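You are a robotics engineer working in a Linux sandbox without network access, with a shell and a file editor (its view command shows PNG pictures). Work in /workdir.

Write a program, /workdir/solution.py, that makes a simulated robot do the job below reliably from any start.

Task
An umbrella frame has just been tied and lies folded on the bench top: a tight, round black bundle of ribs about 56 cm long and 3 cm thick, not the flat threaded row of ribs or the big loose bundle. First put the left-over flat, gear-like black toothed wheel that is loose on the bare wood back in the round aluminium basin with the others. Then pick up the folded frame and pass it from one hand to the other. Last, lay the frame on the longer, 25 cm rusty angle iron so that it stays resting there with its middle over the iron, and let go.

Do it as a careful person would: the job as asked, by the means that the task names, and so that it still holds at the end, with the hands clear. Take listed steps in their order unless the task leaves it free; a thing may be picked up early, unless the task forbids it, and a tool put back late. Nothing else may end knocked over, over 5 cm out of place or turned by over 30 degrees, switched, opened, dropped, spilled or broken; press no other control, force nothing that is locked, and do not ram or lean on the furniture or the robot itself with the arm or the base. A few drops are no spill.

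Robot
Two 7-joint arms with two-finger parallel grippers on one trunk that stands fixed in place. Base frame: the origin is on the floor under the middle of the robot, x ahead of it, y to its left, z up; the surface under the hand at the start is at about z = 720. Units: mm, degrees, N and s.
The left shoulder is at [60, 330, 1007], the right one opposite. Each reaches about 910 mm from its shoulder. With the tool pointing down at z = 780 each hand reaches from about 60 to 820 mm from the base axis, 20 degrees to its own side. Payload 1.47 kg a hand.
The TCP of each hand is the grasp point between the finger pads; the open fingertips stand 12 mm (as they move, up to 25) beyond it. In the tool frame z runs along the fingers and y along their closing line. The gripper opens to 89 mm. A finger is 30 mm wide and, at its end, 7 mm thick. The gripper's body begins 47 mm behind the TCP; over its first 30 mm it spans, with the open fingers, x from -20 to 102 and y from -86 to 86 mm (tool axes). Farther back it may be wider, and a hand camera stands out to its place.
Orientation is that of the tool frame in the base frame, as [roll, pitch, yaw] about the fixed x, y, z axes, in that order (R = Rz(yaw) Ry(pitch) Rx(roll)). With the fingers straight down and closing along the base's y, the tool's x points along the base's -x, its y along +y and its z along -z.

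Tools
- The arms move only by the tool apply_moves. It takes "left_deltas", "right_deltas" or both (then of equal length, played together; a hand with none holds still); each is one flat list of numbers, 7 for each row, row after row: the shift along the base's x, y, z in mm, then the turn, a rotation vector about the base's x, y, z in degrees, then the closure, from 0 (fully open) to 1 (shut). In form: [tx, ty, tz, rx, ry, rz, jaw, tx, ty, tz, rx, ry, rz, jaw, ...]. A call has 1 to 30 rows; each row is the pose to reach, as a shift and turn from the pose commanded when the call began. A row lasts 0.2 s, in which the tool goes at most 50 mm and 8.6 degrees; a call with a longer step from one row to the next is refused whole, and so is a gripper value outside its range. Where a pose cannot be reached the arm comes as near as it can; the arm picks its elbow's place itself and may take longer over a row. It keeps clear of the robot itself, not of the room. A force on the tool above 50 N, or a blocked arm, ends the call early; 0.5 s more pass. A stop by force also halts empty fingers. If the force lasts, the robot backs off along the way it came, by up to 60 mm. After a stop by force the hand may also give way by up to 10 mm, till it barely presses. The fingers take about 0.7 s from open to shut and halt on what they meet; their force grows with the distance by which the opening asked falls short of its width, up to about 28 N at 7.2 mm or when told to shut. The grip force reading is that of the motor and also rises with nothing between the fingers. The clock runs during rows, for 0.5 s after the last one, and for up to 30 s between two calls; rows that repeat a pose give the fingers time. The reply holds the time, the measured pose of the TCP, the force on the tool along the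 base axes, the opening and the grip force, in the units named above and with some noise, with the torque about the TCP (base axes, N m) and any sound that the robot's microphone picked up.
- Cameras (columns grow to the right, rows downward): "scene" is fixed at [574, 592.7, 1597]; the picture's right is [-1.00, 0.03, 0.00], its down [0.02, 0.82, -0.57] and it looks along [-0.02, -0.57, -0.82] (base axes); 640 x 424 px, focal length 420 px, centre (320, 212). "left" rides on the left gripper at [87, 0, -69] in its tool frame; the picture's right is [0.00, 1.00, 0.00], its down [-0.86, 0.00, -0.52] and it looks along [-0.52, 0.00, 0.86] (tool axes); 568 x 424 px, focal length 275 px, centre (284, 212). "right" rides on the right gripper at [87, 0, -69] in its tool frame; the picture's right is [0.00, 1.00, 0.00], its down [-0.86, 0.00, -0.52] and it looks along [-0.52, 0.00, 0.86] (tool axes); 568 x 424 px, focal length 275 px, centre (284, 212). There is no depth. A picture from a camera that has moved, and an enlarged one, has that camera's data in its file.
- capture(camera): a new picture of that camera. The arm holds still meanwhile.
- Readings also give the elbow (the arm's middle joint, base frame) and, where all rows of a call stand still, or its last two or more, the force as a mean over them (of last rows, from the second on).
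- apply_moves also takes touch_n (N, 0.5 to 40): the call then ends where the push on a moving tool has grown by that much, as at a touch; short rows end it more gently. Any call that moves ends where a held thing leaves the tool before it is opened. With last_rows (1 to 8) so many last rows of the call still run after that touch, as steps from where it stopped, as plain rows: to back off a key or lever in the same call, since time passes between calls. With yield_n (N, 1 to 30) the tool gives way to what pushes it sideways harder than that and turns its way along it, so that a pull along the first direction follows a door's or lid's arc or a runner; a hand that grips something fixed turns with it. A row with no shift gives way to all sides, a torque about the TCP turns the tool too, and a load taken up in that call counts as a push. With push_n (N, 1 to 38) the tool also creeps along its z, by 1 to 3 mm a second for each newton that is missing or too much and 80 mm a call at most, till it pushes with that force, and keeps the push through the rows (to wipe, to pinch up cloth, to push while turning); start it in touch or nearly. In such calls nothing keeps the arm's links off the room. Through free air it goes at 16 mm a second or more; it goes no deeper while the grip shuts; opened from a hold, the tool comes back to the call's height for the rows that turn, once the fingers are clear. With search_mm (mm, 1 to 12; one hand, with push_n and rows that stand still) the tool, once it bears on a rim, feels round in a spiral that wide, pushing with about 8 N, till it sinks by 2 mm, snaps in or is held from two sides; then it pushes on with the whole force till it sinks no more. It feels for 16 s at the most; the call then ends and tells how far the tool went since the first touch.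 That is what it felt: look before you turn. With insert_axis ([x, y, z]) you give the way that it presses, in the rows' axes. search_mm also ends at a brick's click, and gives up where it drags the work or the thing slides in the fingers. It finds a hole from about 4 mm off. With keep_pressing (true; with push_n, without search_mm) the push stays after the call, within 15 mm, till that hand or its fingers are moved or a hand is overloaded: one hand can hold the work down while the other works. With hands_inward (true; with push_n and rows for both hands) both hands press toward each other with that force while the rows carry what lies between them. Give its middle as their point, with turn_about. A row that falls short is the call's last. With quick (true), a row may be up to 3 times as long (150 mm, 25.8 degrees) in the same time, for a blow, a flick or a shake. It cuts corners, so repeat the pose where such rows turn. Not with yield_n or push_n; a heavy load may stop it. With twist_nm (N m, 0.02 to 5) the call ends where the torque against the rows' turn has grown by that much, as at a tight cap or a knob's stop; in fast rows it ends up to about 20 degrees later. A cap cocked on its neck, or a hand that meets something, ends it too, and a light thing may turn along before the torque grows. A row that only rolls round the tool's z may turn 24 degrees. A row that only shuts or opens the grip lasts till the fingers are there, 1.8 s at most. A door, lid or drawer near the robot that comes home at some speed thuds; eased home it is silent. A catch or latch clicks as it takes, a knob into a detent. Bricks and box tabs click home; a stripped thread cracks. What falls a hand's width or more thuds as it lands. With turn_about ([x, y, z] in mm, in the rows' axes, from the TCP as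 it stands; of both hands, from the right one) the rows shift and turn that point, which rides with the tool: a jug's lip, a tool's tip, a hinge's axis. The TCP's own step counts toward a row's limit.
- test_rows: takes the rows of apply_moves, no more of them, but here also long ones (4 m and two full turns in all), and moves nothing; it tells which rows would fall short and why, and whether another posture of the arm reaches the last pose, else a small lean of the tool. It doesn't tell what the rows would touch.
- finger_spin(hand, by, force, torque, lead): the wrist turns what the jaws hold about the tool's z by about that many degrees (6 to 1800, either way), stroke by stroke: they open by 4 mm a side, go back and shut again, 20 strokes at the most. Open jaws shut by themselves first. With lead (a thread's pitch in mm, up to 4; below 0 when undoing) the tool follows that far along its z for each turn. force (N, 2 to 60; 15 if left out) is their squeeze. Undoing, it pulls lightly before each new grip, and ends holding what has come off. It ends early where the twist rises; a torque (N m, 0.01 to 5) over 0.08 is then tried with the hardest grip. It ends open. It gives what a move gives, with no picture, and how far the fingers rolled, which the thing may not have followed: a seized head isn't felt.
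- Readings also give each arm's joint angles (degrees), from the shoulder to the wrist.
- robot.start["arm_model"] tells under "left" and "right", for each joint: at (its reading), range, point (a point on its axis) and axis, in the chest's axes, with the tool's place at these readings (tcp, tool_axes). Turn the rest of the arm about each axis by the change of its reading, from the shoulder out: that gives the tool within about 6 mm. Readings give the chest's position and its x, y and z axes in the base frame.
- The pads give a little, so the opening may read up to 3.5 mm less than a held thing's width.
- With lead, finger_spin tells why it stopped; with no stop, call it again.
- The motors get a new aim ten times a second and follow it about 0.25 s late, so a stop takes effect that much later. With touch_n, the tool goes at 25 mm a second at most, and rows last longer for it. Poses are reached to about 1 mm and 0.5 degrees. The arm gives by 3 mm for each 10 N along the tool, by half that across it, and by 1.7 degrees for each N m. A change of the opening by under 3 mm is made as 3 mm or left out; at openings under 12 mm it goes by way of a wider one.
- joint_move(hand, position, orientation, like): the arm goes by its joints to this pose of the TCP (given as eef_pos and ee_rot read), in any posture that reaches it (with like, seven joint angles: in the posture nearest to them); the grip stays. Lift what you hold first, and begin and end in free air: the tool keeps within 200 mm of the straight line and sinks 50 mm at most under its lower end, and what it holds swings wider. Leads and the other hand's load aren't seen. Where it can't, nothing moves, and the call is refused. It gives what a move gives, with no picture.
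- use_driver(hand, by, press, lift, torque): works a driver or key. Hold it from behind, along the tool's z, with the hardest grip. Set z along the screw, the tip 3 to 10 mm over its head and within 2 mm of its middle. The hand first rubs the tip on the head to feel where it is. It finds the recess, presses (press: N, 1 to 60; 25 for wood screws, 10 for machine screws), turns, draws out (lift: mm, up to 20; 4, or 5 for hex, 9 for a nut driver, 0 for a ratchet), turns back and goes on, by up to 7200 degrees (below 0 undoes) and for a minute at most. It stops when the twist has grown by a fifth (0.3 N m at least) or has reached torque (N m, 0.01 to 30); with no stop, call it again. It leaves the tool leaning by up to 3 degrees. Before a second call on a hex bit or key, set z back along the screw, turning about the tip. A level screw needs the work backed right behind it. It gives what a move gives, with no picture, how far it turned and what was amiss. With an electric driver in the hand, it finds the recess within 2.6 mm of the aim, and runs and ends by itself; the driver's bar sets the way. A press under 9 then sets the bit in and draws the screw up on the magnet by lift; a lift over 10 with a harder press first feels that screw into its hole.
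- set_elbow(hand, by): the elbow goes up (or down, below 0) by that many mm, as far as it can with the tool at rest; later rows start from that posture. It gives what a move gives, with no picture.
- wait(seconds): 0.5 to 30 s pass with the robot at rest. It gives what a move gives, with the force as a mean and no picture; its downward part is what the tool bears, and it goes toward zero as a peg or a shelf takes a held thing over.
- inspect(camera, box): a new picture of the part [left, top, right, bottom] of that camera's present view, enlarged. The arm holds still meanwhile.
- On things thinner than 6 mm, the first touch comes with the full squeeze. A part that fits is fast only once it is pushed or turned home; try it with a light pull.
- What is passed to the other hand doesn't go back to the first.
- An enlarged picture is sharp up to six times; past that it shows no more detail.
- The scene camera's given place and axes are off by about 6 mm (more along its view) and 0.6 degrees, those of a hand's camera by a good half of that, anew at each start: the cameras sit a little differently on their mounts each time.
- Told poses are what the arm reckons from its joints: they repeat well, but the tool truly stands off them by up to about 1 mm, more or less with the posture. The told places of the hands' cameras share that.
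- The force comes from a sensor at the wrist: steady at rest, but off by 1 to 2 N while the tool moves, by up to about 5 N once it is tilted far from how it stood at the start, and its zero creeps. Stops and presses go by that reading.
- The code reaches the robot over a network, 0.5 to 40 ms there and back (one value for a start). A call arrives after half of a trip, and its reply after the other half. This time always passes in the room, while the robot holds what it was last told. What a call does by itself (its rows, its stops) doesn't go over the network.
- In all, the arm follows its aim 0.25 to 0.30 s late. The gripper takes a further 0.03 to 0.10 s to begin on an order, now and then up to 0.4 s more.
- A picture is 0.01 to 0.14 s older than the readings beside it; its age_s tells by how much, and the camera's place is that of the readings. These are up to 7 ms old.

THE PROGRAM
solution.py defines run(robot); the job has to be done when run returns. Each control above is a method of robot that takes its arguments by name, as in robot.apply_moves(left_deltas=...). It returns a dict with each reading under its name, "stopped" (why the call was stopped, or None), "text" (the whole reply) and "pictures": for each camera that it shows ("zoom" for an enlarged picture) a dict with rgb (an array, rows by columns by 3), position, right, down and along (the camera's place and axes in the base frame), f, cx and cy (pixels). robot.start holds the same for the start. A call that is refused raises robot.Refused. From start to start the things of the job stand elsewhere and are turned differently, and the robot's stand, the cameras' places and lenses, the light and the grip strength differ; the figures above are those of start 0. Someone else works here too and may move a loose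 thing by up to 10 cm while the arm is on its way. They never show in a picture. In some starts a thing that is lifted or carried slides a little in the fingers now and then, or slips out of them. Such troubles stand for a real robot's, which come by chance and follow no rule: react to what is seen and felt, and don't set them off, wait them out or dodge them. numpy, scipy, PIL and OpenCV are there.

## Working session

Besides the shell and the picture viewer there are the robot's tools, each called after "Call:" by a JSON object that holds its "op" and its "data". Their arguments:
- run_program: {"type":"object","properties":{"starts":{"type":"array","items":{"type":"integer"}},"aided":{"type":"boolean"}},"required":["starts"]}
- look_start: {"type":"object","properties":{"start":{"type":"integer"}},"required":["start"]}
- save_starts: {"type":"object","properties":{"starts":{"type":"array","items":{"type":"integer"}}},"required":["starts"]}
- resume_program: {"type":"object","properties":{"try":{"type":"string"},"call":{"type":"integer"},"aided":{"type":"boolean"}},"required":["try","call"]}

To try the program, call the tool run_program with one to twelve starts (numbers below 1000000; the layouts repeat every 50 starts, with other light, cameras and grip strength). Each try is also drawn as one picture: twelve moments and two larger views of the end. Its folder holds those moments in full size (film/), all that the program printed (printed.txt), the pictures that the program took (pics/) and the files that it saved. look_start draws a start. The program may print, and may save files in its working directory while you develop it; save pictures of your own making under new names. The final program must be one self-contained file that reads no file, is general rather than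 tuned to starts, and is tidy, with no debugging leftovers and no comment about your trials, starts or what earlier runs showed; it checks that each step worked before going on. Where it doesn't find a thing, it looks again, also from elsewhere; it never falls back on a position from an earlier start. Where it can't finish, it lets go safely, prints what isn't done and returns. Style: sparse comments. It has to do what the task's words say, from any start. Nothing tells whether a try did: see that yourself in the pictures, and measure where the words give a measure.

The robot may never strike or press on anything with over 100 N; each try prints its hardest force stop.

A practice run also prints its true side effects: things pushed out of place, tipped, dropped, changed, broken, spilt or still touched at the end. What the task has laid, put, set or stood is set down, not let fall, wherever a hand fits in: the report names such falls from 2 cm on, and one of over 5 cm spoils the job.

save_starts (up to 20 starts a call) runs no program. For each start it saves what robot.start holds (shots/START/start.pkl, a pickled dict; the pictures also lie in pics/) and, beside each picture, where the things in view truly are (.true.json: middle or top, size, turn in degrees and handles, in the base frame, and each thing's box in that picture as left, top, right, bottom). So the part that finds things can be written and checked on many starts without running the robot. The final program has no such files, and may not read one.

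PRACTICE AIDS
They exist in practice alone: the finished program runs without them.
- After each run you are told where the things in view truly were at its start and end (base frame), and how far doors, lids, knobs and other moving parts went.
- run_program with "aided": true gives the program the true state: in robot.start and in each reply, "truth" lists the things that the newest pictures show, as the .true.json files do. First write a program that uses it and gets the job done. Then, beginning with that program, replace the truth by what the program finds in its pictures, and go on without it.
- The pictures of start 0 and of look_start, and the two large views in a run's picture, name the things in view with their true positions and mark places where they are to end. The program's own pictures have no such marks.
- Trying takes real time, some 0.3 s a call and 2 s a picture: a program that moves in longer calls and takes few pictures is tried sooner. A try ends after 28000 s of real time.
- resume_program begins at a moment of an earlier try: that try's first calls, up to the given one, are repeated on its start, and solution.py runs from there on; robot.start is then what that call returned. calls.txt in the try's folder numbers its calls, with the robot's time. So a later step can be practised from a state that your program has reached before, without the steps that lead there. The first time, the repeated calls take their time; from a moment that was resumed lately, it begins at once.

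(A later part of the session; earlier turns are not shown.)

```bash
cd /workdir; ls; ls runs | tail -20; ls runs/038_start37 runs/038_start37/pics; cat runs/038_start37/printed.txt; cat runs/038_start37/calls.txt | cut -c1-200
```

```text
dev
dev_bak_ctx5
pics
runs
shots
solution.py
start0
035_start212
036_start212
037_start201
037_start204
037_start205
037_start207
037_start209
037_start212
037_start213
037_start215
038_start30
038_start31
038_start32
038_start33
038_start34
038_start35
038_start36
038_start37
038_start38
038_start39
runs/038_start37:
calls.txt
film
film.png
pics
printed.txt
solution.py

runs/038_start37/pics:
000_left.json
000_left.png
000_right.json
000_right.png
000_scene.json
000_scene.png
003_left.json
003_left.png
004_right.json
004_right.png
008_left.json
008_left.png
009_right.json
009_right.png
014_left.json
014_left.png
021_left.json
021_left.png
024_left.json
024_left.png
029_left.json
029_left.png
030_right.json
030_right.png
033_left.json
033_left.png
034_right.json
034_right.png
039_left.json
039_left.png
040_right.json
040_right.png
044_left.json
044_left.png
045_right.json
045_right.png
050_left.json
050_left.png
051_right.json
051_right.png
055_left.json
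055_left.png
056_right.json
056_right.png
061_left.json
061_left.png
062_right.json
062_right.png
066_left.json
066_left.png
067_right.json
067_right.png
072_left.json
072_left.png
073_right.json
073_right.png
077_left.json
077_left.png
078_right.json
078_right.png
083_left.json
083_left.png
084_right.json
084_right.png
088_left.json
088_left.png
089_right.json
089_right.png
094_left.json
094_left.png
095_right.json
095_right.png
099_left.json
099_left.png
100_right.json
100_right.png
Stopped (the wheel could not be moved): the wheel is not in the basin; the frame is not passed over; the frame is not on the iron.
1 1.6 s joint_move
2 2.7 s joint_move
3 2.7 s capture
4 2.8 s capture
5 4.3 s joint_move
6 6.8 s joint_move
7 6.8 s capture
8 6.8 s capture
9 13.5 s joint_move
10 15.5 s joint_move
11 16.9 s apply_moves
12 16.9 s capture
13 17.9 s apply_moves
14 19.7 s apply_moves
15 21.2 s apply_moves
16 22.7 s apply_moves
17 23.7 s apply_moves
18 23.7 s capture
19 25.4 s apply_moves
20 25.4 s capture
21 27.3 s joint_move
22 28.8 s apply_moves
23 31.0 s joint_move
24 31.0 s capture
25 31.1 s capture
26 33.2 s joint_move
27 35.7 s joint_move
28 35.7 s capture
29 35.7 s capture
30 41.3 s joint_move
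31 43.5 s joint_move
32 44.9 s joint_move
33 44.9 s capture
34 44.9 s capture
35 47.1 s joint_move
36 48.8 s joint_move
37 48.8 s capture
38 48.8 s capture
39 55.1 s joint_move
40 57.2 s joint_move
41 58.7 s joint_move
42 58.7 s capture
43 58.7 s capture
44 60.9 s joint_move
45 63.3 s joint_move
46 63.3 s capture
47 63.3 s capture
48 68.7 s joint_move
49 70.8 s joint_move
50 72.2 s joint_move
51 72.3 s capture
52 72.3 s capture
53 74.4 s joint_move
54 76.1 s joint_move
55 76.1 s capture
56 76.2 s capture
57 82.1 s joint_move
58 83.5 s joint_move
59 85.0 s joint_move
60 85.0 s capture
61 85.1 s capture
62 86.5 s joint_move
63 88.9 s joint_move
64 88.9 s capture
65 88.9 s capture
66 94.6 s joint_move
67 96.0 s joint_move
68 97.4 s joint_move
69 97.4 s capture
70 97.4 s capture
71 98.8 s joint_move
72 101.2 s joint_move
73 101.3 s capture
74 101.3 s capture
75 106.3 s joint_move
76 108.5 s joint_move
77 110.7 s joint_move
78 110.7 s capture
79 110.7 s capture
80 112.9 s joint_move
81 115.3 s joint_move
82 115.3 s capture
83 115.4 s capture
```

```bash
cd /workdir; cat dev/p1_vision.py
```

```text
"""Put the loose wheel in the basin, hand the folded frame over and lay it across the angle iron."""
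from collections import namedtuple
from contextlib import suppress

import cv2
import numpy as np
from scipy.optimize import least_squares, minimize
from scipy.spatial.transform import Rotation

BENCH = 720.0
WHEEL_R, WHEEL_H = 12.0, 13.0
BASIN_R, BASIN_H, HEAP_H = 160.0, 60.0, 52.0
FRAME_HALF, FRAME_R = 280.0, 13.0
IRON_HALF, IRON_H = 120.5, 28.0
AREA = (140.0, 1160.0, -860.0, 660.0)
SIGHT_ERROR = 3.0
UP = np.array([0.0, 0.0, 1.0])

Rod = namedtuple("Rod", "middle axis")
Pose = namedtuple("Pose", "point axes")
Sighting = namedtuple("Sighting", "rod length bounded")


class Failure(Exception):
    pass


def unit(v):
    return v / np.linalg.norm(v)


def heading(yaw, rise=0.0):
    yaw, rise = np.radians([yaw, rise])
    return np.array([np.cos(yaw) * np.cos(rise), np.sin(yaw) * np.cos(rise), np.sin(rise)])


def bearing(v):
    return float(np.degrees(np.arctan2(v[1], v[0])))


def elevation(v):
    return float(np.degrees(np.arcsin(np.clip(unit(v)[2], -1, 1))))


def wrap(angle):
    return (angle + 180.0) % 360.0 - 180.0


def flat_distance(a, b):
    return np.linalg.norm(np.asarray(a)[..., :2] - np.asarray(b)[..., :2], axis=-1)


def rod_distance(points, rod, half):
    """Distance in plan from points to a rod's centre line."""
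    offset = np.asarray(points)[..., :2] - rod.middle[:2]
    way = unit(rod.axis[:2])
    along = np.clip(offset @ way, -half, half)
    return np.linalg.norm(offset - along[..., None] * way, axis=-1)


def fingertip(opening):
    """How far the fingertips stand beyond the TCP; they swing on 55 mm links."""
    return np.sqrt(55.0 ** 2 - (opening / 2 - 9.0) ** 2) - 30.0


# ---------------------------------------------------------------- seeing

def plane(height, cell, area=AREA):
    x, y = np.meshgrid(np.arange(area[0], area[1], cell), np.arange(area[2], area[3], cell), indexing="ij")
    return np.dstack([x, y, np.full(x.shape, BENCH + height)])


def around(point, reach):
    return point[0] - reach, point[0] + reach, point[1] - reach, point[1] + reach


def ring(inner, outer):
    n = int(np.ceil(outer))
    r = np.hypot(*np.mgrid[-n:n + 1, -n:n + 1])
    return ((r >= inner) & (r <= outer)).astype(np.float32)


def mean_under(kernel, value, weight, least):
    """Weighted mean under a sliding kernel; it fades where less than `least` of the kernel is seen."""
    kernel = kernel / kernel.sum()
    total, seen = (cv2.filter2D(m.astype(np.float32), -1, kernel, borderType=cv2.BORDER_CONSTANT)
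                   for m in (value * weight, weight))
    return total / np.maximum(seen, least)


def peak(score):
    return np.unravel_index(np.argmax(score), score.shape)


class View:
    """A picture as maps: tone is 1 on wood, about 0.5 on rusty iron and 0 on black or grey things."""

    WOOD_WARMTH = 0.55

    def __init__(self, picture, pose, opening, wood=None):
        self.position = np.asarray(picture["position"], float)
        self.axes = np.array([picture["right"], picture["down"], picture["along"]], float)
        self.f, self.centre = picture["f"], np.array([picture["cx"], picture["cy"]]) - 0.5
        rgb = cv2.GaussianBlur(picture["rgb"].astype(np.float32), (0, 0), 0.8) + 4.0
        self.clear = np.ones(rgb.shape[:2], np.float32)
        self.hide_fingers(pose, opening)
        warmth = np.log(rgb[..., 0] / rgb[..., 2])
        redness = np.log(rgb[..., 0] / rgb[..., 1])
        light = rgb.mean(axis=2)
        self.wood = wood or self.wood_colour(warmth, redness, light)
        self.tone = 1 + (warmth - self.wood[0]) / self.WOOD_WARMTH
        self.redness = redness - self.wood[1]
        self.light = light / self.wood[2]
        self.colour = (np.abs(self.tone) * self.light).astype(np.float32)

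    def wood_colour(self, warmth, redness, light):
        points = plane(0, 8, (300, 850, -550, 100))
        seen = self.sample(self.clear, points) > 0.99
        warmth, redness, light = (self.sample(m, points)[seen] for m in (warmth, redness, light))
        warm = warmth > np.percentile(warmth, 85) - 0.2
        pale = warm & (light >= np.percentile(light[warm], 70))
        return tuple(float(np.median(m[pale])) for m in (warmth, redness, light))

    def hide_fingers(self, pose, opening):
        tip = fingertip(opening) + 3
        for side in (-1, 1):
            corners = [(x, side * (opening / 2 + y), z) for x in (-18, 18)
                       for y, z in ((-2, tip), (10, tip), (-2, -45), (45, -45))]
            outline = cv2.convexHull(self.pixels(pose.point + np.array(corners) @ pose.axes.T).astype(np.int32))
            cv2.fillConvexPoly(self.clear, outline, 0.0)

    def pixels(self, points):
        local = (points - self.position) @ self.axes.T
        pixels = self.centre + self.f * local[..., :2] / np.maximum(local[..., 2:], 1e-3)
        return np.clip(pixels, -9000, 9000).astype(np.float32)

    def sample(self, image, points):
        pixels = self.pixels(points)
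        return cv2.remap(image, pixels[..., 0], pixels[..., 1], cv2.INTER_LINEAR)

    def thin_black(self, points, cell):
        """How fully narrow black things cover the coloured ground, and where that can be told."""
        seen = self.sample(self.clear, points) > 0.99
        colour = self.sample(self.colour, points) * seen
        disc = ring(0, 24 / cell).astype(np.uint8)
        ground = cv2.morphologyEx(cv2.blur(colour, (3, 3)), cv2.MORPH_CLOSE, disc)
        known = seen & (ground > 0.2 * self.sample(self.light, points).clip(0.6, None))
        cover = np.clip((1 - colour / np.maximum(ground, 1e-3) - 0.15) / 0.65, 0, 1)
        return cover * known, known.astype(np.float32)

    def bare(self, points):
        """Where the top is plainly bare: pale or red-stained wood, or blue cloth."""
        tone, redness, light = (self.sample(m, points) for m in (self.tone, self.redness, self.light))
        wood = (tone > 0.68) & (tone < 1.6) & (redness > -0.1) & ((light > 0.5) | (redness > 0.05))
        cloth = (tone < -0.6) & (light > 0.3)
        steep = flat_distance(points, self.position) < 1.6 * (self.position[2] - BENCH)
        return (wood | cloth) & steep & (self.sample(self.clear, points) > 0.99)

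    def behind(self, solids, points, cell):
        """The cells of a level plane that convex solids, given by their corners, hide from this camera."""
        hidden = np.zeros(points.shape[:2], np.uint8)
        for corners in solids:
            rays = corners - self.position
            cast = self.position + rays * (points[0, 0, 2] - self.position[2]) / np.minimum(rays[:, 2:], -5)
            cells = np.rint((cast - points[0, 0])[:, 1::-1] / cell).astype(np.int32)
            cv2.fillConvexPoly(hidden, cv2.convexHull(cells), 1)
        return hidden > 0

    def iron_evidence(self):
        """+1 on what looks like rusty iron, -1 on wood, 0 on whatever may hide either."""
        tone = cv2.GaussianBlur(self.tone, (0, 0), 0.8)
        evidence = np.interp(tone, [0.12, 0.28, 0.6, 0.82], [0, 1, 1, -1])
        return (evidence * self.clear * (self.light > 0.25)).astype(np.float32)


def best_bar(value, cell, length, width, margin, contrast):
    """Score, cell and yaw of the bar-shaped patch of a plan map that stands out most from its margin."""
    reach = int((length / 2 + 60) / cell)
    x, y = np.mgrid[-reach:reach + 1, -reach:reach + 1] * cell
    best = (-np.inf, None, None)
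    for yaw in np.arange(0, 180, 3.0):
        c, s, _ = heading(yaw)
        beyond, beside = np.abs(x * c + y * s) - length / 2, np.abs(y * c - x * s) - width / 2
        inside = (beyond <= 0) & (beside <= 0)
        flanks = (beyond <= 0) & (beside >= margin[0]) & (beside <= margin[1])
        ends = (beside <= 0) & (beyond >= margin[0]) & (beyond <= 2 * margin[1])
        kernel = inside / inside.sum() - contrast[0] * flanks / flanks.sum() - contrast[1] * ends / ends.sum()
        score = cv2.filter2D(value.astype(np.float32), -1, kernel.astype(np.float32), borderType=cv2.BORDER_CONSTANT)
        at = peak(score)
        if score[at] > best[0]:
            best = (float(score[at]), at, yaw)
    return best


def find_basin(views, near=None):
    """The middle of the bright rim round the dark heap; near a known place, part of the rim will do."""
    cell = 4.0
    points = plane(BASIN_H, cell, AREA if near is None else around(near, 2 * BASIN_R))
    rim, heap = ring(148 / cell, 158 / cell), ring(0, 125 / cell)
    total, count = 0, 0
    for view in views:
        seen = view.sample(view.clear, points)
        grey = np.abs(view.sample(view.tone, points)) < 0.45
        light = view.sample(view.light, points)
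        total = total + np.stack([grey & (light > 0.75), grey & (light < 0.6)]) * seen
        count = count + seen
    shares, seen = total / np.maximum(count, 1e-3), np.minimum(count, 1)
    least = 0.5 if near is None else 0.25
    score = mean_under(rim, shares[0], seen, least) * mean_under(heap, shares[1], seen, least)
    at = peak(score)
    return points[at] if score[at] > (0.3 if near is None else 0.45) else None


def find_hollows(views, basin):
    """Spots on the heap as (height round the spot, spot), from the level at which the pictures agree best."""
    def blur(image):
        return cv2.GaussianBlur(image, (0, 0), 2.5)

    cell, levels = 1.5, np.arange(30, 75, 1.5)
    images, agreement, seen = [np.log(view.light) for view in views], [], True
    for level in levels:
        points = plane(level, cell, around(basin, 130))
        seen = seen & np.all([view.sample(view.clear, points) > 0.99 for view in views], axis=0)
        detail = np.array([plan - blur(plan) for plan in map(View.sample, views, images, [points] * len(views))])
        agreement.append(blur(detail.mean(axis=0) ** 2) / (blur((detail ** 2).mean(axis=0)) + 1e-5))
    relief = cv2.medianBlur(levels[np.argmax(agreement, axis=0)].astype(np.float32), 5)
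    if not seen.any():
        return []
    relief += HEAP_H - np.median(relief[seen])
    relief[~seen] = 2 * BASIN_H
    discs = [ring(0, radius / cell) for radius in (WHEEL_R, 2 * WHEEL_R)]
    height = np.mean([cv2.dilate(relief, disc.astype(np.uint8)) + cv2.filter2D(relief, -1, disc / disc.sum())
                      for disc in discs], axis=0) / 2
    height, points = height[::3, ::3], points[::3, ::3]
    inside = (flat_distance(points, basin) < 100) & (height < BASIN_H)
    return list(zip(height[inside], points[inside]))


def find_wheels(view, solids, area=AREA, cell=2.0):
    """Wheel-sized black discs with bare wood round them, as (score, middle), the best first."""
    points = plane(WHEEL_H / 2, cell, area)
    cover, known = view.thin_black(points, cell)
    seen = (view.sample(view.clear, points) > 0.99) & ~view.behind(solids, points, cell)
    disc, halo = ring(0, 11 / cell), ring(19 / cell, 28 / cell)
    tone = view.sample(view.tone, points)
    open_ground = known * (1 - cover) * (tone > 0.3) * (tone < 1.7)
    score = mean_under(disc, cover, seen, 0.9) * mean_under(halo, open_ground, seen, 0.5) ** 2
    found = []
    for _ in range(4):
        at = peak(score)
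        if score[at] < 0.3:
            break
        middle = points[at]
        for _ in range(3):
            weight = cover * seen * (flat_distance(points, middle) < 18)
            middle = np.tensordot(weight, points, 2) / weight.sum()
        found.append((float(score[at]), middle))
        score[flat_distance(points, middle) < 40] = 0
    return found


def find_iron(views, near=None):
    """The angle iron's ridge, from a fit of its two faces to the pictures."""
    cell = 4.0
    area = AREA if near is None else around(near, 280)
    points = plane(IRON_H / 3, cell, area)
    maps = [view.iron_evidence() for view in views]
    evidence = np.array([view.sample(m, points) for view, m in zip(views, maps)])
    evidence = evidence.sum(axis=0) / np.maximum(np.abs(evidence).sum(axis=0), 1)
    score, at, yaw = best_bar(evidence, cell, 2 * IRON_HALF, 44, (16, 28), (0.25, 0.25))
    if score < (1.1 if near is None else 0.9):
        return None
    along, across = np.meshgrid(np.linspace(-IRON_HALF, IRON_HALF, 121), np.linspace(-27.5, 27.5, 28))

    def misfit(pose):
        axis, side = heading(pose[2]), heading(pose[2] + 90)
        middle = np.array([pose[0], pose[1], BENCH + IRON_H])
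        faces = middle + along[..., None] * axis + across[..., None] * side - np.abs(across)[..., None] * UP
        normals = np.sign(across)[..., None] * side + UP
        total = 0.0
        for view, image in zip(views, maps):
            sight = view.position - middle
            facing = np.maximum(normals @ unit(sight), 0)
            total -= (view.sample(image, faces) * facing).mean() * 1e6 / (sight @ sight) / SIGHT_ERROR
        return total

    pose = np.array([*points[at][:2], yaw])
    for step in (8.0, 3.0):
        simplex = np.vstack([pose, pose + np.diag([step, step, step / 3])])
        pose = minimize(misfit, pose, method="Nelder-Mead",
                        options={"initial_simplex": simplex, "xatol": 0.1, "fatol": 1e-3}).x
    return Rod(np.array([pose[0], pose[1], BENCH + IRON_H]), heading(pose[2]))


def trace_frame(view, guess, leeway):
    """Two points on the frame's line in one picture, and those of its ends that show."""
    cell = 2.0
    side = unit(np.cross(guess.axis, guess.middle - view.position))
    along, across = np.arange(-440, 441, cell), np.arange(-leeway - 50, leeway + 51, cell)

    def strip(shift, slope, across):
        offsets = across[None, :] + shift + slope * along[:, None]
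        return guess.middle + along[:, None, None] * guess.axis + offsets[..., None] * side

    cover, _ = view.thin_black(strip(0, 0, across), cell)
    ridge = np.float32([[-1] * 4 + [0] * 4 + [1] * 9 + [0] * 4 + [-1] * 4]) / 9
    bars = cv2.filter2D(cover.astype(np.float32), -1, ridge)
    rows = np.flatnonzero(np.abs(along) <= FRAME_HALF)
    shift, slope = np.meshgrid(np.arange(-leeway, leeway + 1, cell), np.arange(-leeway, leeway + 1, 4.0) / FRAME_HALF)
    columns = np.rint((shift[..., None] + slope[..., None] * along[rows] - across[0]) / cell).astype(int)
    at = peak(bars[rows, columns.clip(0, len(across) - 1)].sum(axis=-1))
    shift, slope = shift[at], slope[at]
    across = np.arange(-50, 51, cell)
    core, flanks = np.abs(across) <= 18, (np.abs(across) > 20) & (np.abs(across) < 30)
    for _ in range(2):
        cover, known = view.thin_black(strip(shift, slope, across), cell)
        width = cover[:, core].sum(axis=1) * cell
        visible = known[:, np.abs(across) <= 20].min(axis=1) > 0
        solid = visible & (width > 13) & (cover[:, flanks].mean(axis=1) < 0.25)
        if solid.sum() * cell < 70:
            return None
        centres = (cover[solid][:, core] @ across[core]) * cell / width[solid]
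        more_slope, more_shift = np.polyfit(along[solid], centres, 1)
        shift, slope = shift + more_shift, slope + more_slope
    section = np.median(cover[solid], axis=0)
    if (section > section.max() / 2).sum() * cell > 2.4 * FRAME_R:
        return None
    line = strip(shift, slope, np.zeros(1))[:, 0]
    filled = cv2.blur(cover[:, np.abs(across) <= 4].mean(axis=1, keepdims=True), (1, 3))[:, 0] > 0.4
    on_wood = visible & (view.sample(view.tone, strip(shift, slope, across[core])).min(axis=1) > -0.35)
    fits = np.convolve(visible * np.where(filled, 1.0, -1.0), np.ones(len(rows)), "same") - np.abs(along) / 50
    ends = {}
    for sign in (-1, 1):
        beyond = sign * (along - along[np.argmax(fits)]) - FRAME_HALF
        for k in np.flatnonzero((np.abs(beyond) <= 20) & (np.abs(along) < along[-10]))[::-sign]:
            inner, outer = k - sign * np.arange(36), k + sign * np.arange(1, 9)
            if filled[k] and solid[inner].mean() > 0.55 and not filled[outer].any():
                if on_wood[k - 9:k + 9].all():
                    ends[sign] = line[k] + sign * guess.axis * cell / 2
                break
    return line[np.flatnonzero(solid)[[0, -1]]], ends


def fit_frame(views, guess, prior, leeway=40):
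    """The frame in space from its traces; prior(rod) gives scaled residuals of what else is known."""
    rod = guess
    for _ in range(2):
        traces = [(view, trace_frame(view, rod, leeway)) for view in views]
        traces = [(view, *trace) for view, trace in traces if trace]
        if not traces:
            return None
        stations = [(point - rod.middle) @ rod.axis for _, line, _ in traces for point in line]
        whole = abs(np.ptp(stations) - 2 * FRAME_HALF) < 30
        halfway = rod.middle + (min(stations) + max(stations)) / 2 * rod.axis

        def residuals(p):
            trial = Rod(p[:3], heading(p[3], p[4]))
            out = [*prior(trial), *(trial.middle - guess.middle) / 300]
            out.append(whole * (trial.middle - halfway) @ trial.axis / 20)
            for view, line, ends in traces:
                normal = unit(np.cross(trial.axis, trial.middle - view.position))
                out += [(point - trial.middle) @ normal / SIGHT_ERROR for point in line]
                for sign, point in ends.items():
                    end = trial.middle + sign * FRAME_HALF * trial.axis - view.position
                    out.append(end @ np.cross(normal, unit(point - view.position)) / (1.5 * SIGHT_ERROR))
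            return out

        p = least_squares(residuals, [*rod.middle, bearing(rod.axis), elevation(rod.axis)],
                          loss="soft_l1", x_scale=[1, 1, 1, 0.2, 0.2]).x
        rod, leeway = Rod(p[:3], heading(p[3], p[4])), 24
    return Sighting(rod, sum(np.linalg.norm(line[1] - line[0]) for _, line, _ in traces),
                    whole or any(ends for _, _, ends in traces))


def over_ridge(rod, iron):
    """Where the rod crosses the iron's ridge in plan: the distances from the middle of each, or None."""
    ways = np.array([rod.axis[:2], -iron.axis[:2]]).T
    if abs(np.linalg.det(ways)) < 0.1:
        return None
    on_rod, on_iron = np.linalg.solve(ways, (iron.middle - rod.middle)[:2])
    return (on_rod, on_iron) if abs(on_rod) < FRAME_HALF and abs(on_iron) < IRON_HALF else None


def find_frame(views, iron):
    """The frame where it lies: flat on the bench, across the iron or propped on something else."""
    def low(rod):
        return [(rod.middle[2] + end * rod.axis[2] - BENCH - 2 * FRAME_R) / 40 for end in (-FRAME_HALF, FRAME_HALF)]

    def end_down(rod):
        return [(rod.middle[2] - FRAME_HALF * abs(rod.axis[2]) - BENCH - FRAME_R) / 2]

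    def flat(rod):
        return end_down(rod) + [rod.axis[2] * FRAME_HALF]

    def on_ridge(rod):
        normal = unit(np.cross(rod.axis, iron.axis))
        return end_down(rod) + [((rod.middle - iron.middle) @ normal * np.sign(normal[2]) - FRAME_R) / 2]

    cell = 4.0
    points = plane(2 * FRAME_R, cell)
    sightings = []
    for view in views:
        score, at, yaw = best_bar(view.thin_black(points, cell)[0], cell, 2 * FRAME_HALF, 18, (8, 17), (1, 0))
        sighting = fit_frame(views, Rod(points[at], heading(yaw)), low) if score > 0.25 else None
        if sighting and sighting.bounded and sighting.length > 350 and abs(elevation(sighting.rod.axis)) < 16:
            sightings.append(sighting)
    if not sightings:
        return None
    rod = max(sightings, key=lambda found: found.length).rod
    if iron is not None and over_ridge(rod, iron):
        prior = on_ridge
    else:
        prior = flat if abs(elevation(rod.axis)) < 5 else end_down
    sighting = fit_frame(views, rod, prior, leeway=24)
    return sighting.rod if sighting else rod
```

```bash
cd /workdir; cat dev/p2_plan.py dev/p3_arms.py
```

```text
# ---------------------------------------------------------------- planning

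SHOULDERS = {"left": np.array([60.0, 330.0, 1007.0]), "right": np.array([60.0, -330.0, 1007.0])}
SIDE = {"left": 1, "right": -1}
OTHER = {"left": "right", "right": "left"}
REACH = 626.0
WHEEL_OPENING, FRAME_OPENING = 46.0, 48.0
GRIP_OFFSET, GRIP_DEPTH = 70.0, 2.0
OVERHANG, HEAP_GAP = 9.0, 5.0
LEANS = (0, -8, 8, -16, 16, -23, 23, -30, 30)


def tool(yaw, pitch=0.0, roll=0.0):
    return Rotation.from_euler("xyz", [180 + roll, pitch, yaw], degrees=True).as_matrix()


def raised(pose, by):
    return Pose(pose.point + by * UP, pose.axes)


def stretch(hand, pose):
    """Distance from the shoulder to the wrist."""
    arm = pose.point - 247 * pose.axes[:, 2] - SHOULDERS[hand]
    along = arm @ pose.axes[:, 2]
    return float(np.hypot(along, np.sqrt(max(arm @ arm - along ** 2, 0)) - 76))


def drawn_in(hand, pose, reach):
    inward = heading(bearing(SHOULDERS[hand] - pose.point))
    return Pose(pose.point + max(stretch(hand, pose) - reach, 0) * inward, pose.axes)


def twist(hand, pose):
    """Roughly the last joint's angle; its dead zone is where the camera side faces the shoulder."""
    return wrap(bearing(pose.axes[:, 0]) - bearing(pose.point - SHOULDERS[hand]))


def lookout(hand, place):
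    """A pose at this place with the camera looking ahead, as far as the wrist allows."""
    point = np.array(place, float)
    outward = bearing(point - SHOULDERS[hand])
    return Pose(point, tool(outward - SIDE[hand] * min(180 + SIDE[hand] * outward, 160)))


def hand_outline(pose, opening):
    """Points on the underside of the fingers, the body and the camera."""
    tip, half = fingertip(opening), opening / 2
    points = [(x, side * y, z) for x in (-15, 0, 15) for side in (-1, 1)
              for y, z in ((half, tip), (half + 7, tip), (half + 14, tip - 18), (half + 28, -15), (half + 42, -47))]
    points += [(x, y, -47) for x in (60, 102) for y in (-20, 20)]
    return pose.point + np.array(points) @ pose.axes.T


def frame_outline(rod):
    """Points on the frame's underside, with a margin."""
    stations = np.linspace(-FRAME_HALF - 12, FRAME_HALF + 12, 40)[:, None]
    side = heading(bearing(rod.axis) + 90)
    return np.vstack([rod.middle + stations * rod.axis + across * side for across in (-20, 0, 20)]) - FRAME_R * UP


def lowest_tip(pose, opening):
    corners = [(x, side * (opening / 2 + 3), fingertip(opening)) for x in (-15, 15) for side in (-1, 1)]
    return float((pose.point + np.array(corners) @ pose.axes.T)[:, 2].min())


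def to_tool(rod, pose):
    axis = rod.axis @ pose.axes
    return Rod((rod.middle - pose.point) @ pose.axes, -axis if axis[0] > 0 else axis)


def from_tool(grip, pose):
    return Rod(pose.point + pose.axes @ grip.middle, pose.axes @ grip.axis)


def holding_pose(grip, rod, roll=0.0):
    """The hand's pose that puts a held frame at rod, whose axis points from the hand to the middle."""
    own = unit(np.cross([0, 0, 1], -grip.axis))
    level = Rotation.from_rotvec(rod.axis * roll, degrees=True).apply(unit(np.cross(UP, rod.axis)))
    axes = (np.array([rod.axis, level, np.cross(rod.axis, level)]).T
            @ np.array([grip.axis, own, np.cross(grip.axis, own)]))
    return Pose(rod.middle - axes @ grip.middle, axes)


def gripping_pose(rod, offset, pitch=0.0, roll=0.0):
    """The hand's pose round the frame, offset from its middle against its axis, clear of the bench."""
    axis = heading(180, 0) @ Rotation.from_euler("y", pitch, degrees=True).as_matrix()
    pose = holding_pose(Rod(np.array([0, 0, GRIP_DEPTH]) + offset * axis, axis), rod, roll)
    short = BENCH + 2 - min(lowest_tip(pose, width) for width in (2 * FRAME_R, FRAME_OPENING))
    return Pose(pose.point + max(short, 0) / pose.axes[2, 2] * pose.axes[:, 2], pose.axes)


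class Bench:
    """What stands on the bench, as heights with sloping skirts."""

    CELL, SLOPE, CLUTTER = 4.0, 2.0, 55.0

    def __init__(self):
        self.points = plane(0, self.CELL)
        self.flat = np.zeros(self.points.shape[:2], bool)
        self.clutter, self.front = None, None
        self.basin = self.frame = self.iron = None

    def chart(self, views, wheel=None):
        for view in views:
            self.flat |= view.bare(self.points)
        for rod, half, radius in ((self.frame, FRAME_HALF, 28), (self.iron, IRON_HALF, 46)):
            if rod is not None:
                self.flat |= rod_distance(self.points, rod, half) < radius
        if wheel is not None:
            self.flat |= flat_distance(self.points, wheel) < 24
        flat = cv2.morphologyEx(self.flat.astype(np.uint8), cv2.MORPH_CLOSE, np.ones((2, 2), np.uint8))
        first = int(np.argmax(flat.sum(axis=1) * self.CELL > 300))
        self.front = self.points[first, 0, 0]
        flat[:first + 2] = 1
        gap = cv2.distanceTransform(flat, cv2.DIST_L2, 5) * self.CELL
        self.clutter = np.maximum(self.CLUTTER - 1.5 * self.SLOPE * gap, 0)

    def solids(self):
        """The corners of the basin, the frame and the iron."""
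        circle = np.array([heading(angle) for angle in range(0, 360, 10)])
        solids = [np.vstack([self.basin + BASIN_R * circle, self.basin + (BASIN_R - 35) * circle - BASIN_H * UP])]
        for rod, half, section in ((self.frame, FRAME_HALF, (FRAME_R + 2) * circle[:, :2]),
                                   (self.iron, IRON_HALF, [(0, 2), (-30, -IRON_H), (30, -IRON_H)])):
            if rod is not None:
                across = np.array(section) @ [heading(bearing(rod.axis) + 90), UP]
                solids.append(np.vstack([rod.middle + end * rod.axis + across for end in (-half - 3, half + 3)]))
        return solids

    def height(self, points, frame=True, iron=True):
        cells = np.rint((points[:, :2] - [AREA[0], AREA[2]]) / self.CELL).astype(int)
        heights = [self.clutter[tuple(cells.clip(0, np.array(self.clutter.shape) - 1).T)],
                   np.where(points[:, 0] < self.front, 25.0, 0.0)]
        shapes = [(300, flat_distance(points, shoulder) - 85, 10) for shoulder in SHOULDERS.values()]
        shapes += [(300, points[:, 0] - 80, 10), (BASIN_H + 8, flat_distance(points, self.basin) - BASIN_R, 3)]
        if frame and self.frame is not None:
            rise = (points[:, :2] - self.frame.middle[:2]) @ self.frame.axis[:2] * self.frame.axis[2]
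            top = self.frame.middle[2] + rise + FRAME_R - BENCH
            shapes.append((top, rod_distance(points, self.frame, FRAME_HALF) - FRAME_R, 3.5))
        if iron and self.iron is not None:
            shapes.append((IRON_H + 2, rod_distance(points, self.iron, IRON_HALF), 1))
        heights += [top - slope * np.maximum(distance, 0) for top, distance, slope in shapes]
        return BENCH + np.max(heights, axis=0)

    def intrusion(self, points, **things):
        depth = np.maximum(self.height(points, **things) - points[:, 2], 0)
        return float(depth.max() + 2 * depth.mean())


def strain(hand, pose):
    """A cost for poses near the end of the arm's reach or of the wrist's turn, or under the other arm."""
    far = max(stretch(hand, pose), stretch(hand, raised(pose, 60))) - REACH
    across = max(380 - flat_distance(pose.point, SHOULDERS[OTHER[hand]]), 0)
    turned = max(abs(twist(hand, pose)) - 150, 0)
    return (max(far + 25, 0) / 25) ** 2 + 2 * max(far, 0) + (turned / 12) ** 2 + (across / 40) ** 2


def least_cost(options):
    return min((option[0] for option in options), default=np.inf)


def pinch_pose(point, yaw, pitch, aside=0.0):
    """The fingers round a wheel that rests at this point; leaning fingers take it with their lower corners."""
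    pose = Pose(point, tool(yaw, pitch))
    corner = np.sign(pitch) * np.interp(abs(pitch), [0, 16, 30], [0, 7, 10])
    tip = (aside + corner) * heading(yaw) + fingertip(2 * WHEEL_R) * pose.axes[:, 2]
    return Pose(point - tip * [1, 1, 0] + (point[2] + 1.5 - lowest_tip(pose, 2 * WHEEL_R)) * UP, pose.axes)


def wheel_grasps(bench, hand, wheel):
    """(cost, pose) for ways to pinch the wheel; the hand leans only so that both tips stay level."""
    options = []
    for yaw in range(-180, 180, 10):
        for pitch, aside in [(pitch, 0) for pitch in LEANS] + [(0, aside) for aside in (-8, -5, 5, 8)]:
            pose = pinch_pose(np.array([wheel[0], wheel[1], BENCH]), yaw, pitch, aside)
            outline = hand_outline(pose, WHEEL_OPENING)
            if (flat_distance(outline, bench.basin)[outline[:, 2] < BENCH + BASIN_H] > BASIN_R).all():
                cost = strain(hand, pose) + (pitch / 14) ** 2 + (pitch / 23) ** 4 + (aside / 6) ** 2
                options.append((cost + bench.intrusion(outline) / 2, pose))
    return options


def basin_poses(bench, hand):
    """(cost, pose) for ways to set the wheel on the heap."""
    options = []
    inward = heading(bearing(SHOULDERS[hand] - bench.basin))
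    for off_centre in (0, 35, 65, 90):
        spot = np.array([*bench.basin[:2], BENCH + HEAP_H]) + off_centre * inward
        for yaw in range(-180, 180, 10):
            for pitch in LEANS[:-2]:
                pose = pinch_pose(spot, yaw, pitch)
                options.append((strain(hand, pose) + (pitch / 14) ** 2 + (off_centre / 55) ** 2, pose))
    return options


def release_poses(hand, here, grip, hollows):
    """(cost, pose) for ways to hold the wheel just over a hollow of the heap, best of all level."""
    axis = here.axes @ grip.axis
    levelling = unit(np.cross(axis * axis[2] + 1e-6, UP)) * (90 - abs(elevation(axis)))
    options = []
    for share in (0, 0.5, 1):
        pose = Pose(np.zeros(3), Rotation.from_rotvec(share * levelling, degrees=True).as_matrix() @ here.axes)
        wheel = from_tool(grip, pose)
        bottom = wheel.middle[2] - WHEEL_R * np.hypot(*wheel.axis[:2]) - WHEEL_H / 2 * abs(wheel.axis[2])
        offset = np.array([*wheel.middle[:2], min(bottom, lowest_tip(pose, 2 * WHEEL_R))])
        for height, spot in hollows:
            pose = Pose(np.array([*spot[:2], BENCH + HEAP_H + HEAP_GAP]) - offset, pose.axes)
            options.append((height + strain(hand, pose) + (90 - abs(elevation(wheel.axis))) / 5, pose))
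    return options


def relay_poses(bench, hand):
    """(cost, pose) for ways to set the wheel on a free spot that the other hand reaches too."""
    options = []
    for spot in plane(0, 30, (400, 650, -200, 100)).reshape(-1, 3):
        poses = {either: pinch_pose(spot, bearing(spot - SHOULDERS[either]) + 90, 0) for either in SIDE}
        cost = sum(strain(either, pose) + bench.intrusion(hand_outline(pose, 89)) for either, pose in poses.items())
        options.append((cost, poses[hand]))
    return options


def frame_grasps(bench, hand, passing):
    """(cost, pose) for ways to take the frame where it lies."""
    options = []
    for sign in (-1, 1):
        rod = Rod(bench.frame.middle, sign * bench.frame.axis)
        for offset in GRIP_OFFSET + np.array([0, -15, 15, 35, 60, 90]):
            for pitch in (0, 8, 16):
                for roll in (0, -8, 8, -16, 16):
                    pose = gripping_pose(rod, offset, pitch, roll)
                    cost = strain(hand, pose) + ((offset - GRIP_OFFSET) / 22) ** 2 + (pitch / 8) ** 2 + (roll / 8) ** 2
                    cost += bench.intrusion(hand_outline(pose, FRAME_OPENING), frame=False) / 3
                    if passing:
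                        cost += 2 * (1 + SIDE[hand] * rod.axis[1])
                    options.append((cost, pose))
    return options


def watching_poses(hand, rod, working):
    """(cost, pose) for places from which a free hand sees the frame from the side, well off the working arm."""
    options = []
    shoulder = SHOULDERS[OTHER[hand]]
    arm = Rod((shoulder + working) / 2, working - shoulder)
    for point in plane(360, 50, (300, 700, -550, 400)).reshape(-1, 3):
        clearance = rod_distance(point, arm, flat_distance(shoulder, working) / 2)
        if clearance < 300 or (point - working)[1] * SIDE[hand] < 100:
            continue
        sight = rod.middle - point
        aslant = abs(np.cross(rod.axis, sight)[2])
        for swing in (-25, 0, 25):
            for pitch in (0, 10, 20):
                pose = Pose(point, tool(bearing(-sight) + swing, pitch))
                cost = np.linalg.norm(sight) / 100 - min(aslant, 300) / 60 + abs(swing) / 25
                options.append((cost + strain(hand, pose) + ((66 + elevation(sight) - pitch) / 15) ** 2, pose))
    return options


def resting_rod(iron, shift, skew, way):
    """The frame across the ridge, its middle just on the side whose end lies on the bench; axis uphill."""
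    rise = np.degrees(np.arcsin(IRON_H / (FRAME_HALF + OVERHANG - 10)))
    axis = heading(bearing(iron.axis) + 90 * way + skew, rise)
    return Rod(iron.middle + shift * iron.axis + FRAME_R * UP - OVERHANG * axis, axis)


def lay_options(bench, hand, grip):
    """(cost, pose, (shift, skew, way), sign, roll) for ways to lay the held frame across the iron."""
    options = []
    for shift in (0, -25, 25, -50, 50):
        for skew in range(-50, 51, 5):
            for way in (-1, 1):
                rod = resting_rod(bench.iron, shift, skew, way)
                belly = frame_outline(rod)
                cost = (skew / 25) ** 2 + (skew / 42) ** 6 + (shift / 25) ** 2
                cost += bench.intrusion(belly + 2 * UP, frame=False, iron=False) / 4
                cost += 50 * (belly[0, 0] < bench.front + 20)
                for sign in (-1, 1):
                    for roll in (0, -8, 8, -16, 16):
                        pose = holding_pose(grip, Rod(rod.middle, sign * rod.axis), roll)
                        effort = strain(hand, pose) + (roll / 9) ** 2
                        if cost + effort < 30:
                            effort += bench.intrusion(hand_outline(pose, 40) - 2 * UP, frame=False) / 3
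                        options.append((cost + effort, pose, (shift, skew, way), sign, roll))
    return options


# ---------------------------------------------------------------- moving

TRAVEL = BENCH + 170


def aloft(hand, pose):
    return drawn_in(hand, raised(pose, max(TRAVEL - pose.point[2], 0)), REACH - 10)


class Arms:
    def __init__(self, robot):
        self.robot = robot
        self.state = dict(robot.start)
        self.jaw = {hand: 1 - min(self.width(hand) / 89, 1) for hand in SIDE}
        self.first_poses = {hand: self.pose(hand) for hand in SIDE}
        self.wood = {}

    def look(self, hand):
        picture = self.robot.capture(camera=hand)["pictures"][hand]
        view = View(picture, self.pose(hand), self.width(hand), self.wood.get(hand))
        self.wood[hand] = view.wood
        return view

    def pose(self, hand):
        axes = Rotation.from_euler("xyz", self.state[hand + "_ee_rot"], degrees=True).as_matrix()
        return Pose(np.array(self.state[hand + "_eef_pos"], float), axes)

    def width(self, hand):
        return self.state[hand + "_grip_width"]

    def is_at(self, hand, goal):
        pose = self.pose(hand)
        turn = Rotation.from_matrix(pose.axes @ goal.axes.T).magnitude()
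        return np.linalg.norm(pose.point - goal.point) < 4 and np.degrees(turn) < 2.5

    def posture(self, hand, pose):
        """Joint angles for the pose with the elbow upright, or None if there are none."""
        model = self.robot.start["arm_model"][hand]
        centres, axes = np.array(model["point"]) + self.robot.start["chest position"], np.array(model["axis"])

        def misfit(angles):
            point, frame = self.first_poses[hand]
            turns = Rotation.from_rotvec(axes * (angles - model["at"])[:, None], degrees=True).as_matrix()
            for centre, turn in zip(centres[::-1], turns[::-1]):
                point, frame = centre + turn @ (point - centre), turn @ frame
            return [*(point - pose.point), *200 * (frame - pose.axes).ravel(), angles[2] / 20]

        low, high = np.array(model["range"]).T + [[3], [-3]]
        seed = [-SIDE[hand] * bearing(pose.point - SHOULDERS[hand]), 20, 0, 100, 0, 60, SIDE[hand] * twist(hand, pose)]
        fit = least_squares(misfit, np.clip(seed, low + 1, high - 1), bounds=(low, high), max_nfev=40)
        return [float(angle) for angle in fit.x] if np.linalg.norm(fit.fun) < 2 else None

    def yaw(self, hand):
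        """The tool's yaw, counted on through full turns as the last joint has it."""
        pose = self.pose(hand)
        guess = bearing(pose.point - SHOULDERS[hand]) + SIDE[hand] * self.state[hand + "_joint angles"][6]
        return guess + wrap(bearing(pose.axes[:, 0]) - guess)

    @staticmethod
    def yaw_for(hand, pose, start):
        """The pose's yaw within the wrist's range; in the dead zone, on the side nearer to start."""
        centre, angle = bearing(pose.point - SHOULDERS[hand]), twist(hand, pose)
        return min((centre + angle + turn for turn in (-360, 0, 360) if abs(angle + turn) <= 188),
                   key=lambda yaw: abs(yaw - start))

    def turn_to(self, hand, pose):
        return abs(self.yaw_for(hand, pose, self.yaw(hand)) - self.yaw(hand))

    def path(self, hand, goals, step, turn):
        """Poses a row apart through the goals, eased at both ends of each leg."""
        here, yaw, poses = self.pose(hand), self.yaw(hand), []
        for goal in goals:
            angles = []
            for pose, pose_yaw in ((here, yaw), (goal, self.yaw_for(hand, goal, yaw))):
                roll, pitch, _ = Rotation.from_matrix(pose.axes).as_euler("xyz", degrees=True)
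                angles.append(np.array([pose_yaw, pitch, wrap(roll - 180)]))
            change = angles[1] - angles[0]
            rows = max(np.linalg.norm(goal.point - here.point) / step, np.abs(change).sum() / turn)
            speeds = np.ones(int(np.ceil(rows)) + 1)
            speeds[[0, -1]] = 0.5
            reach = max(REACH - 10, stretch(hand, here), stretch(hand, goal))
            for part in np.cumsum(speeds) / speeds.sum():
                pose = Pose(here.point + part * (goal.point - here.point), tool(*(angles[0] + part * change)))
                poses.append(drawn_in(hand, pose, reach))
            here, yaw = goal, angles[1][0]
        return poses

    def rows(self, hand, poses):
        here, rows, last = self.pose(hand), [], np.zeros(3)
        for pose in poses:
            turn = Rotation.from_matrix(pose.axes @ here.axes.T).as_rotvec(degrees=True)
            if np.linalg.norm(turn - last) > 180:
                turn = turn - 360 * unit(turn)
            rows += [*(pose.point - here.point), *turn, self.jaw[hand]]
            last = turn
        return {hand + "_deltas": [float(value) for value in rows]}

    def can_follow(self, hand, poses):
        reply = self.robot.test_rows(**self.rows(hand, poses[::-int(np.ceil(len(poses) / 30))][::-1]))
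        return not any("fall short" in key for key in reply)

    def follow(self, hand, poses, **limits):
        """False if the hand was stopped or fell short."""
        for first in range(0, len(poses), 30):
            self.state.update(self.robot.apply_moves(**self.rows(hand, poses[first:first + 30]), **limits))
            if self.state["stopped"] or not self.is_at(hand, poses[first:first + 30][-1]):
                return False
        return True

    def move(self, hand, *goals, opening=None, step=36.0, turn=7.0):
        if opening is not None:
            self.jaw[hand] = 1 - opening / 89
        return self.follow(hand, self.path(hand, goals, step, turn))

    def draw_back(self, hand, by, opening=None):
        here = self.pose(hand)
        self.move(hand, Pose(here.point - by * here.axes[:, 2], here.axes), opening=opening, step=10)

    def feel(self, hand, goal, force, step=4.0):
        """Goes slowly toward the goal; False if a touch stopped it."""
        return self.follow(hand, self.path(hand, [goal], step, 2), touch_n=force)

    def set_fingers(self, hand, opening):
        self.jaw[hand] = 1 - opening / 89
        self.state.update(self.robot.apply_moves(**{hand + "_deltas": [0, 0, 0, 0, 0, 0, self.jaw[hand]] * 3}))

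    def swing(self, hand, goal, opening=None):
        """Goes clear of the bench, then by the joints to a goal in free air, with the elbow upright."""
        here = self.pose(hand)
        if here.point[2] < TRAVEL - 5:
            self.move(hand, aloft(hand, here))
        angles = self.posture(hand, goal)
        orientation = Rotation.from_matrix(goal.axes).as_euler("xyz", degrees=True).tolist()
        try:
            self.state.update(self.robot.joint_move(hand=hand, position=goal.point.tolist(), orientation=orientation,
                                                    **{"like": angles} if angles else {}))
        except self.robot.Refused:
            return self.move(hand, goal, opening=opening)
        if opening is not None and abs(self.width(hand) - opening) > 3:
            self.set_fingers(hand, opening)
        return self.is_at(hand, goal)

    def hover(self, hand, goal, opening=None):
        here, over = self.pose(hand), []
        if flat_distance(here.point, goal.point) > 120 or self.turn_to(hand, goal) > 30:
            self.swing(hand, aloft(hand, goal))
        elif flat_distance(here.point, goal.point) > 20:
            over = [raised(pose, max(BENCH + 115 - pose.point[2], 0)) for pose in (here, goal)]
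        return self.move(hand, *over, goal, opening=opening)

    def choose(self, hand, options, route=None):
        """The cheapest of (cost, pose, ...) that the arm can take, along route(option) if that is given."""
        options = sorted(options, key=lambda option: option[0])[:400]
        options.sort(key=lambda option: option[0] + self.turn_to(hand, option[1]) / (90 if route else 200))
        refused = []
        for option in options:
            pose = option[1]
            if any(abs(twist(hand, pose) - twist(hand, other)) < 8 and pose.axes[:, 2] @ other.axes[:, 2] > 0.995
                   and flat_distance(pose.point, other.point) < 20 for other in refused):
                continue
            if self.can_follow(hand, route(option)) if route else self.posture(hand, pose):
                return option
            refused.append(pose)
            if len(refused) == 20:
                break
        return None
```

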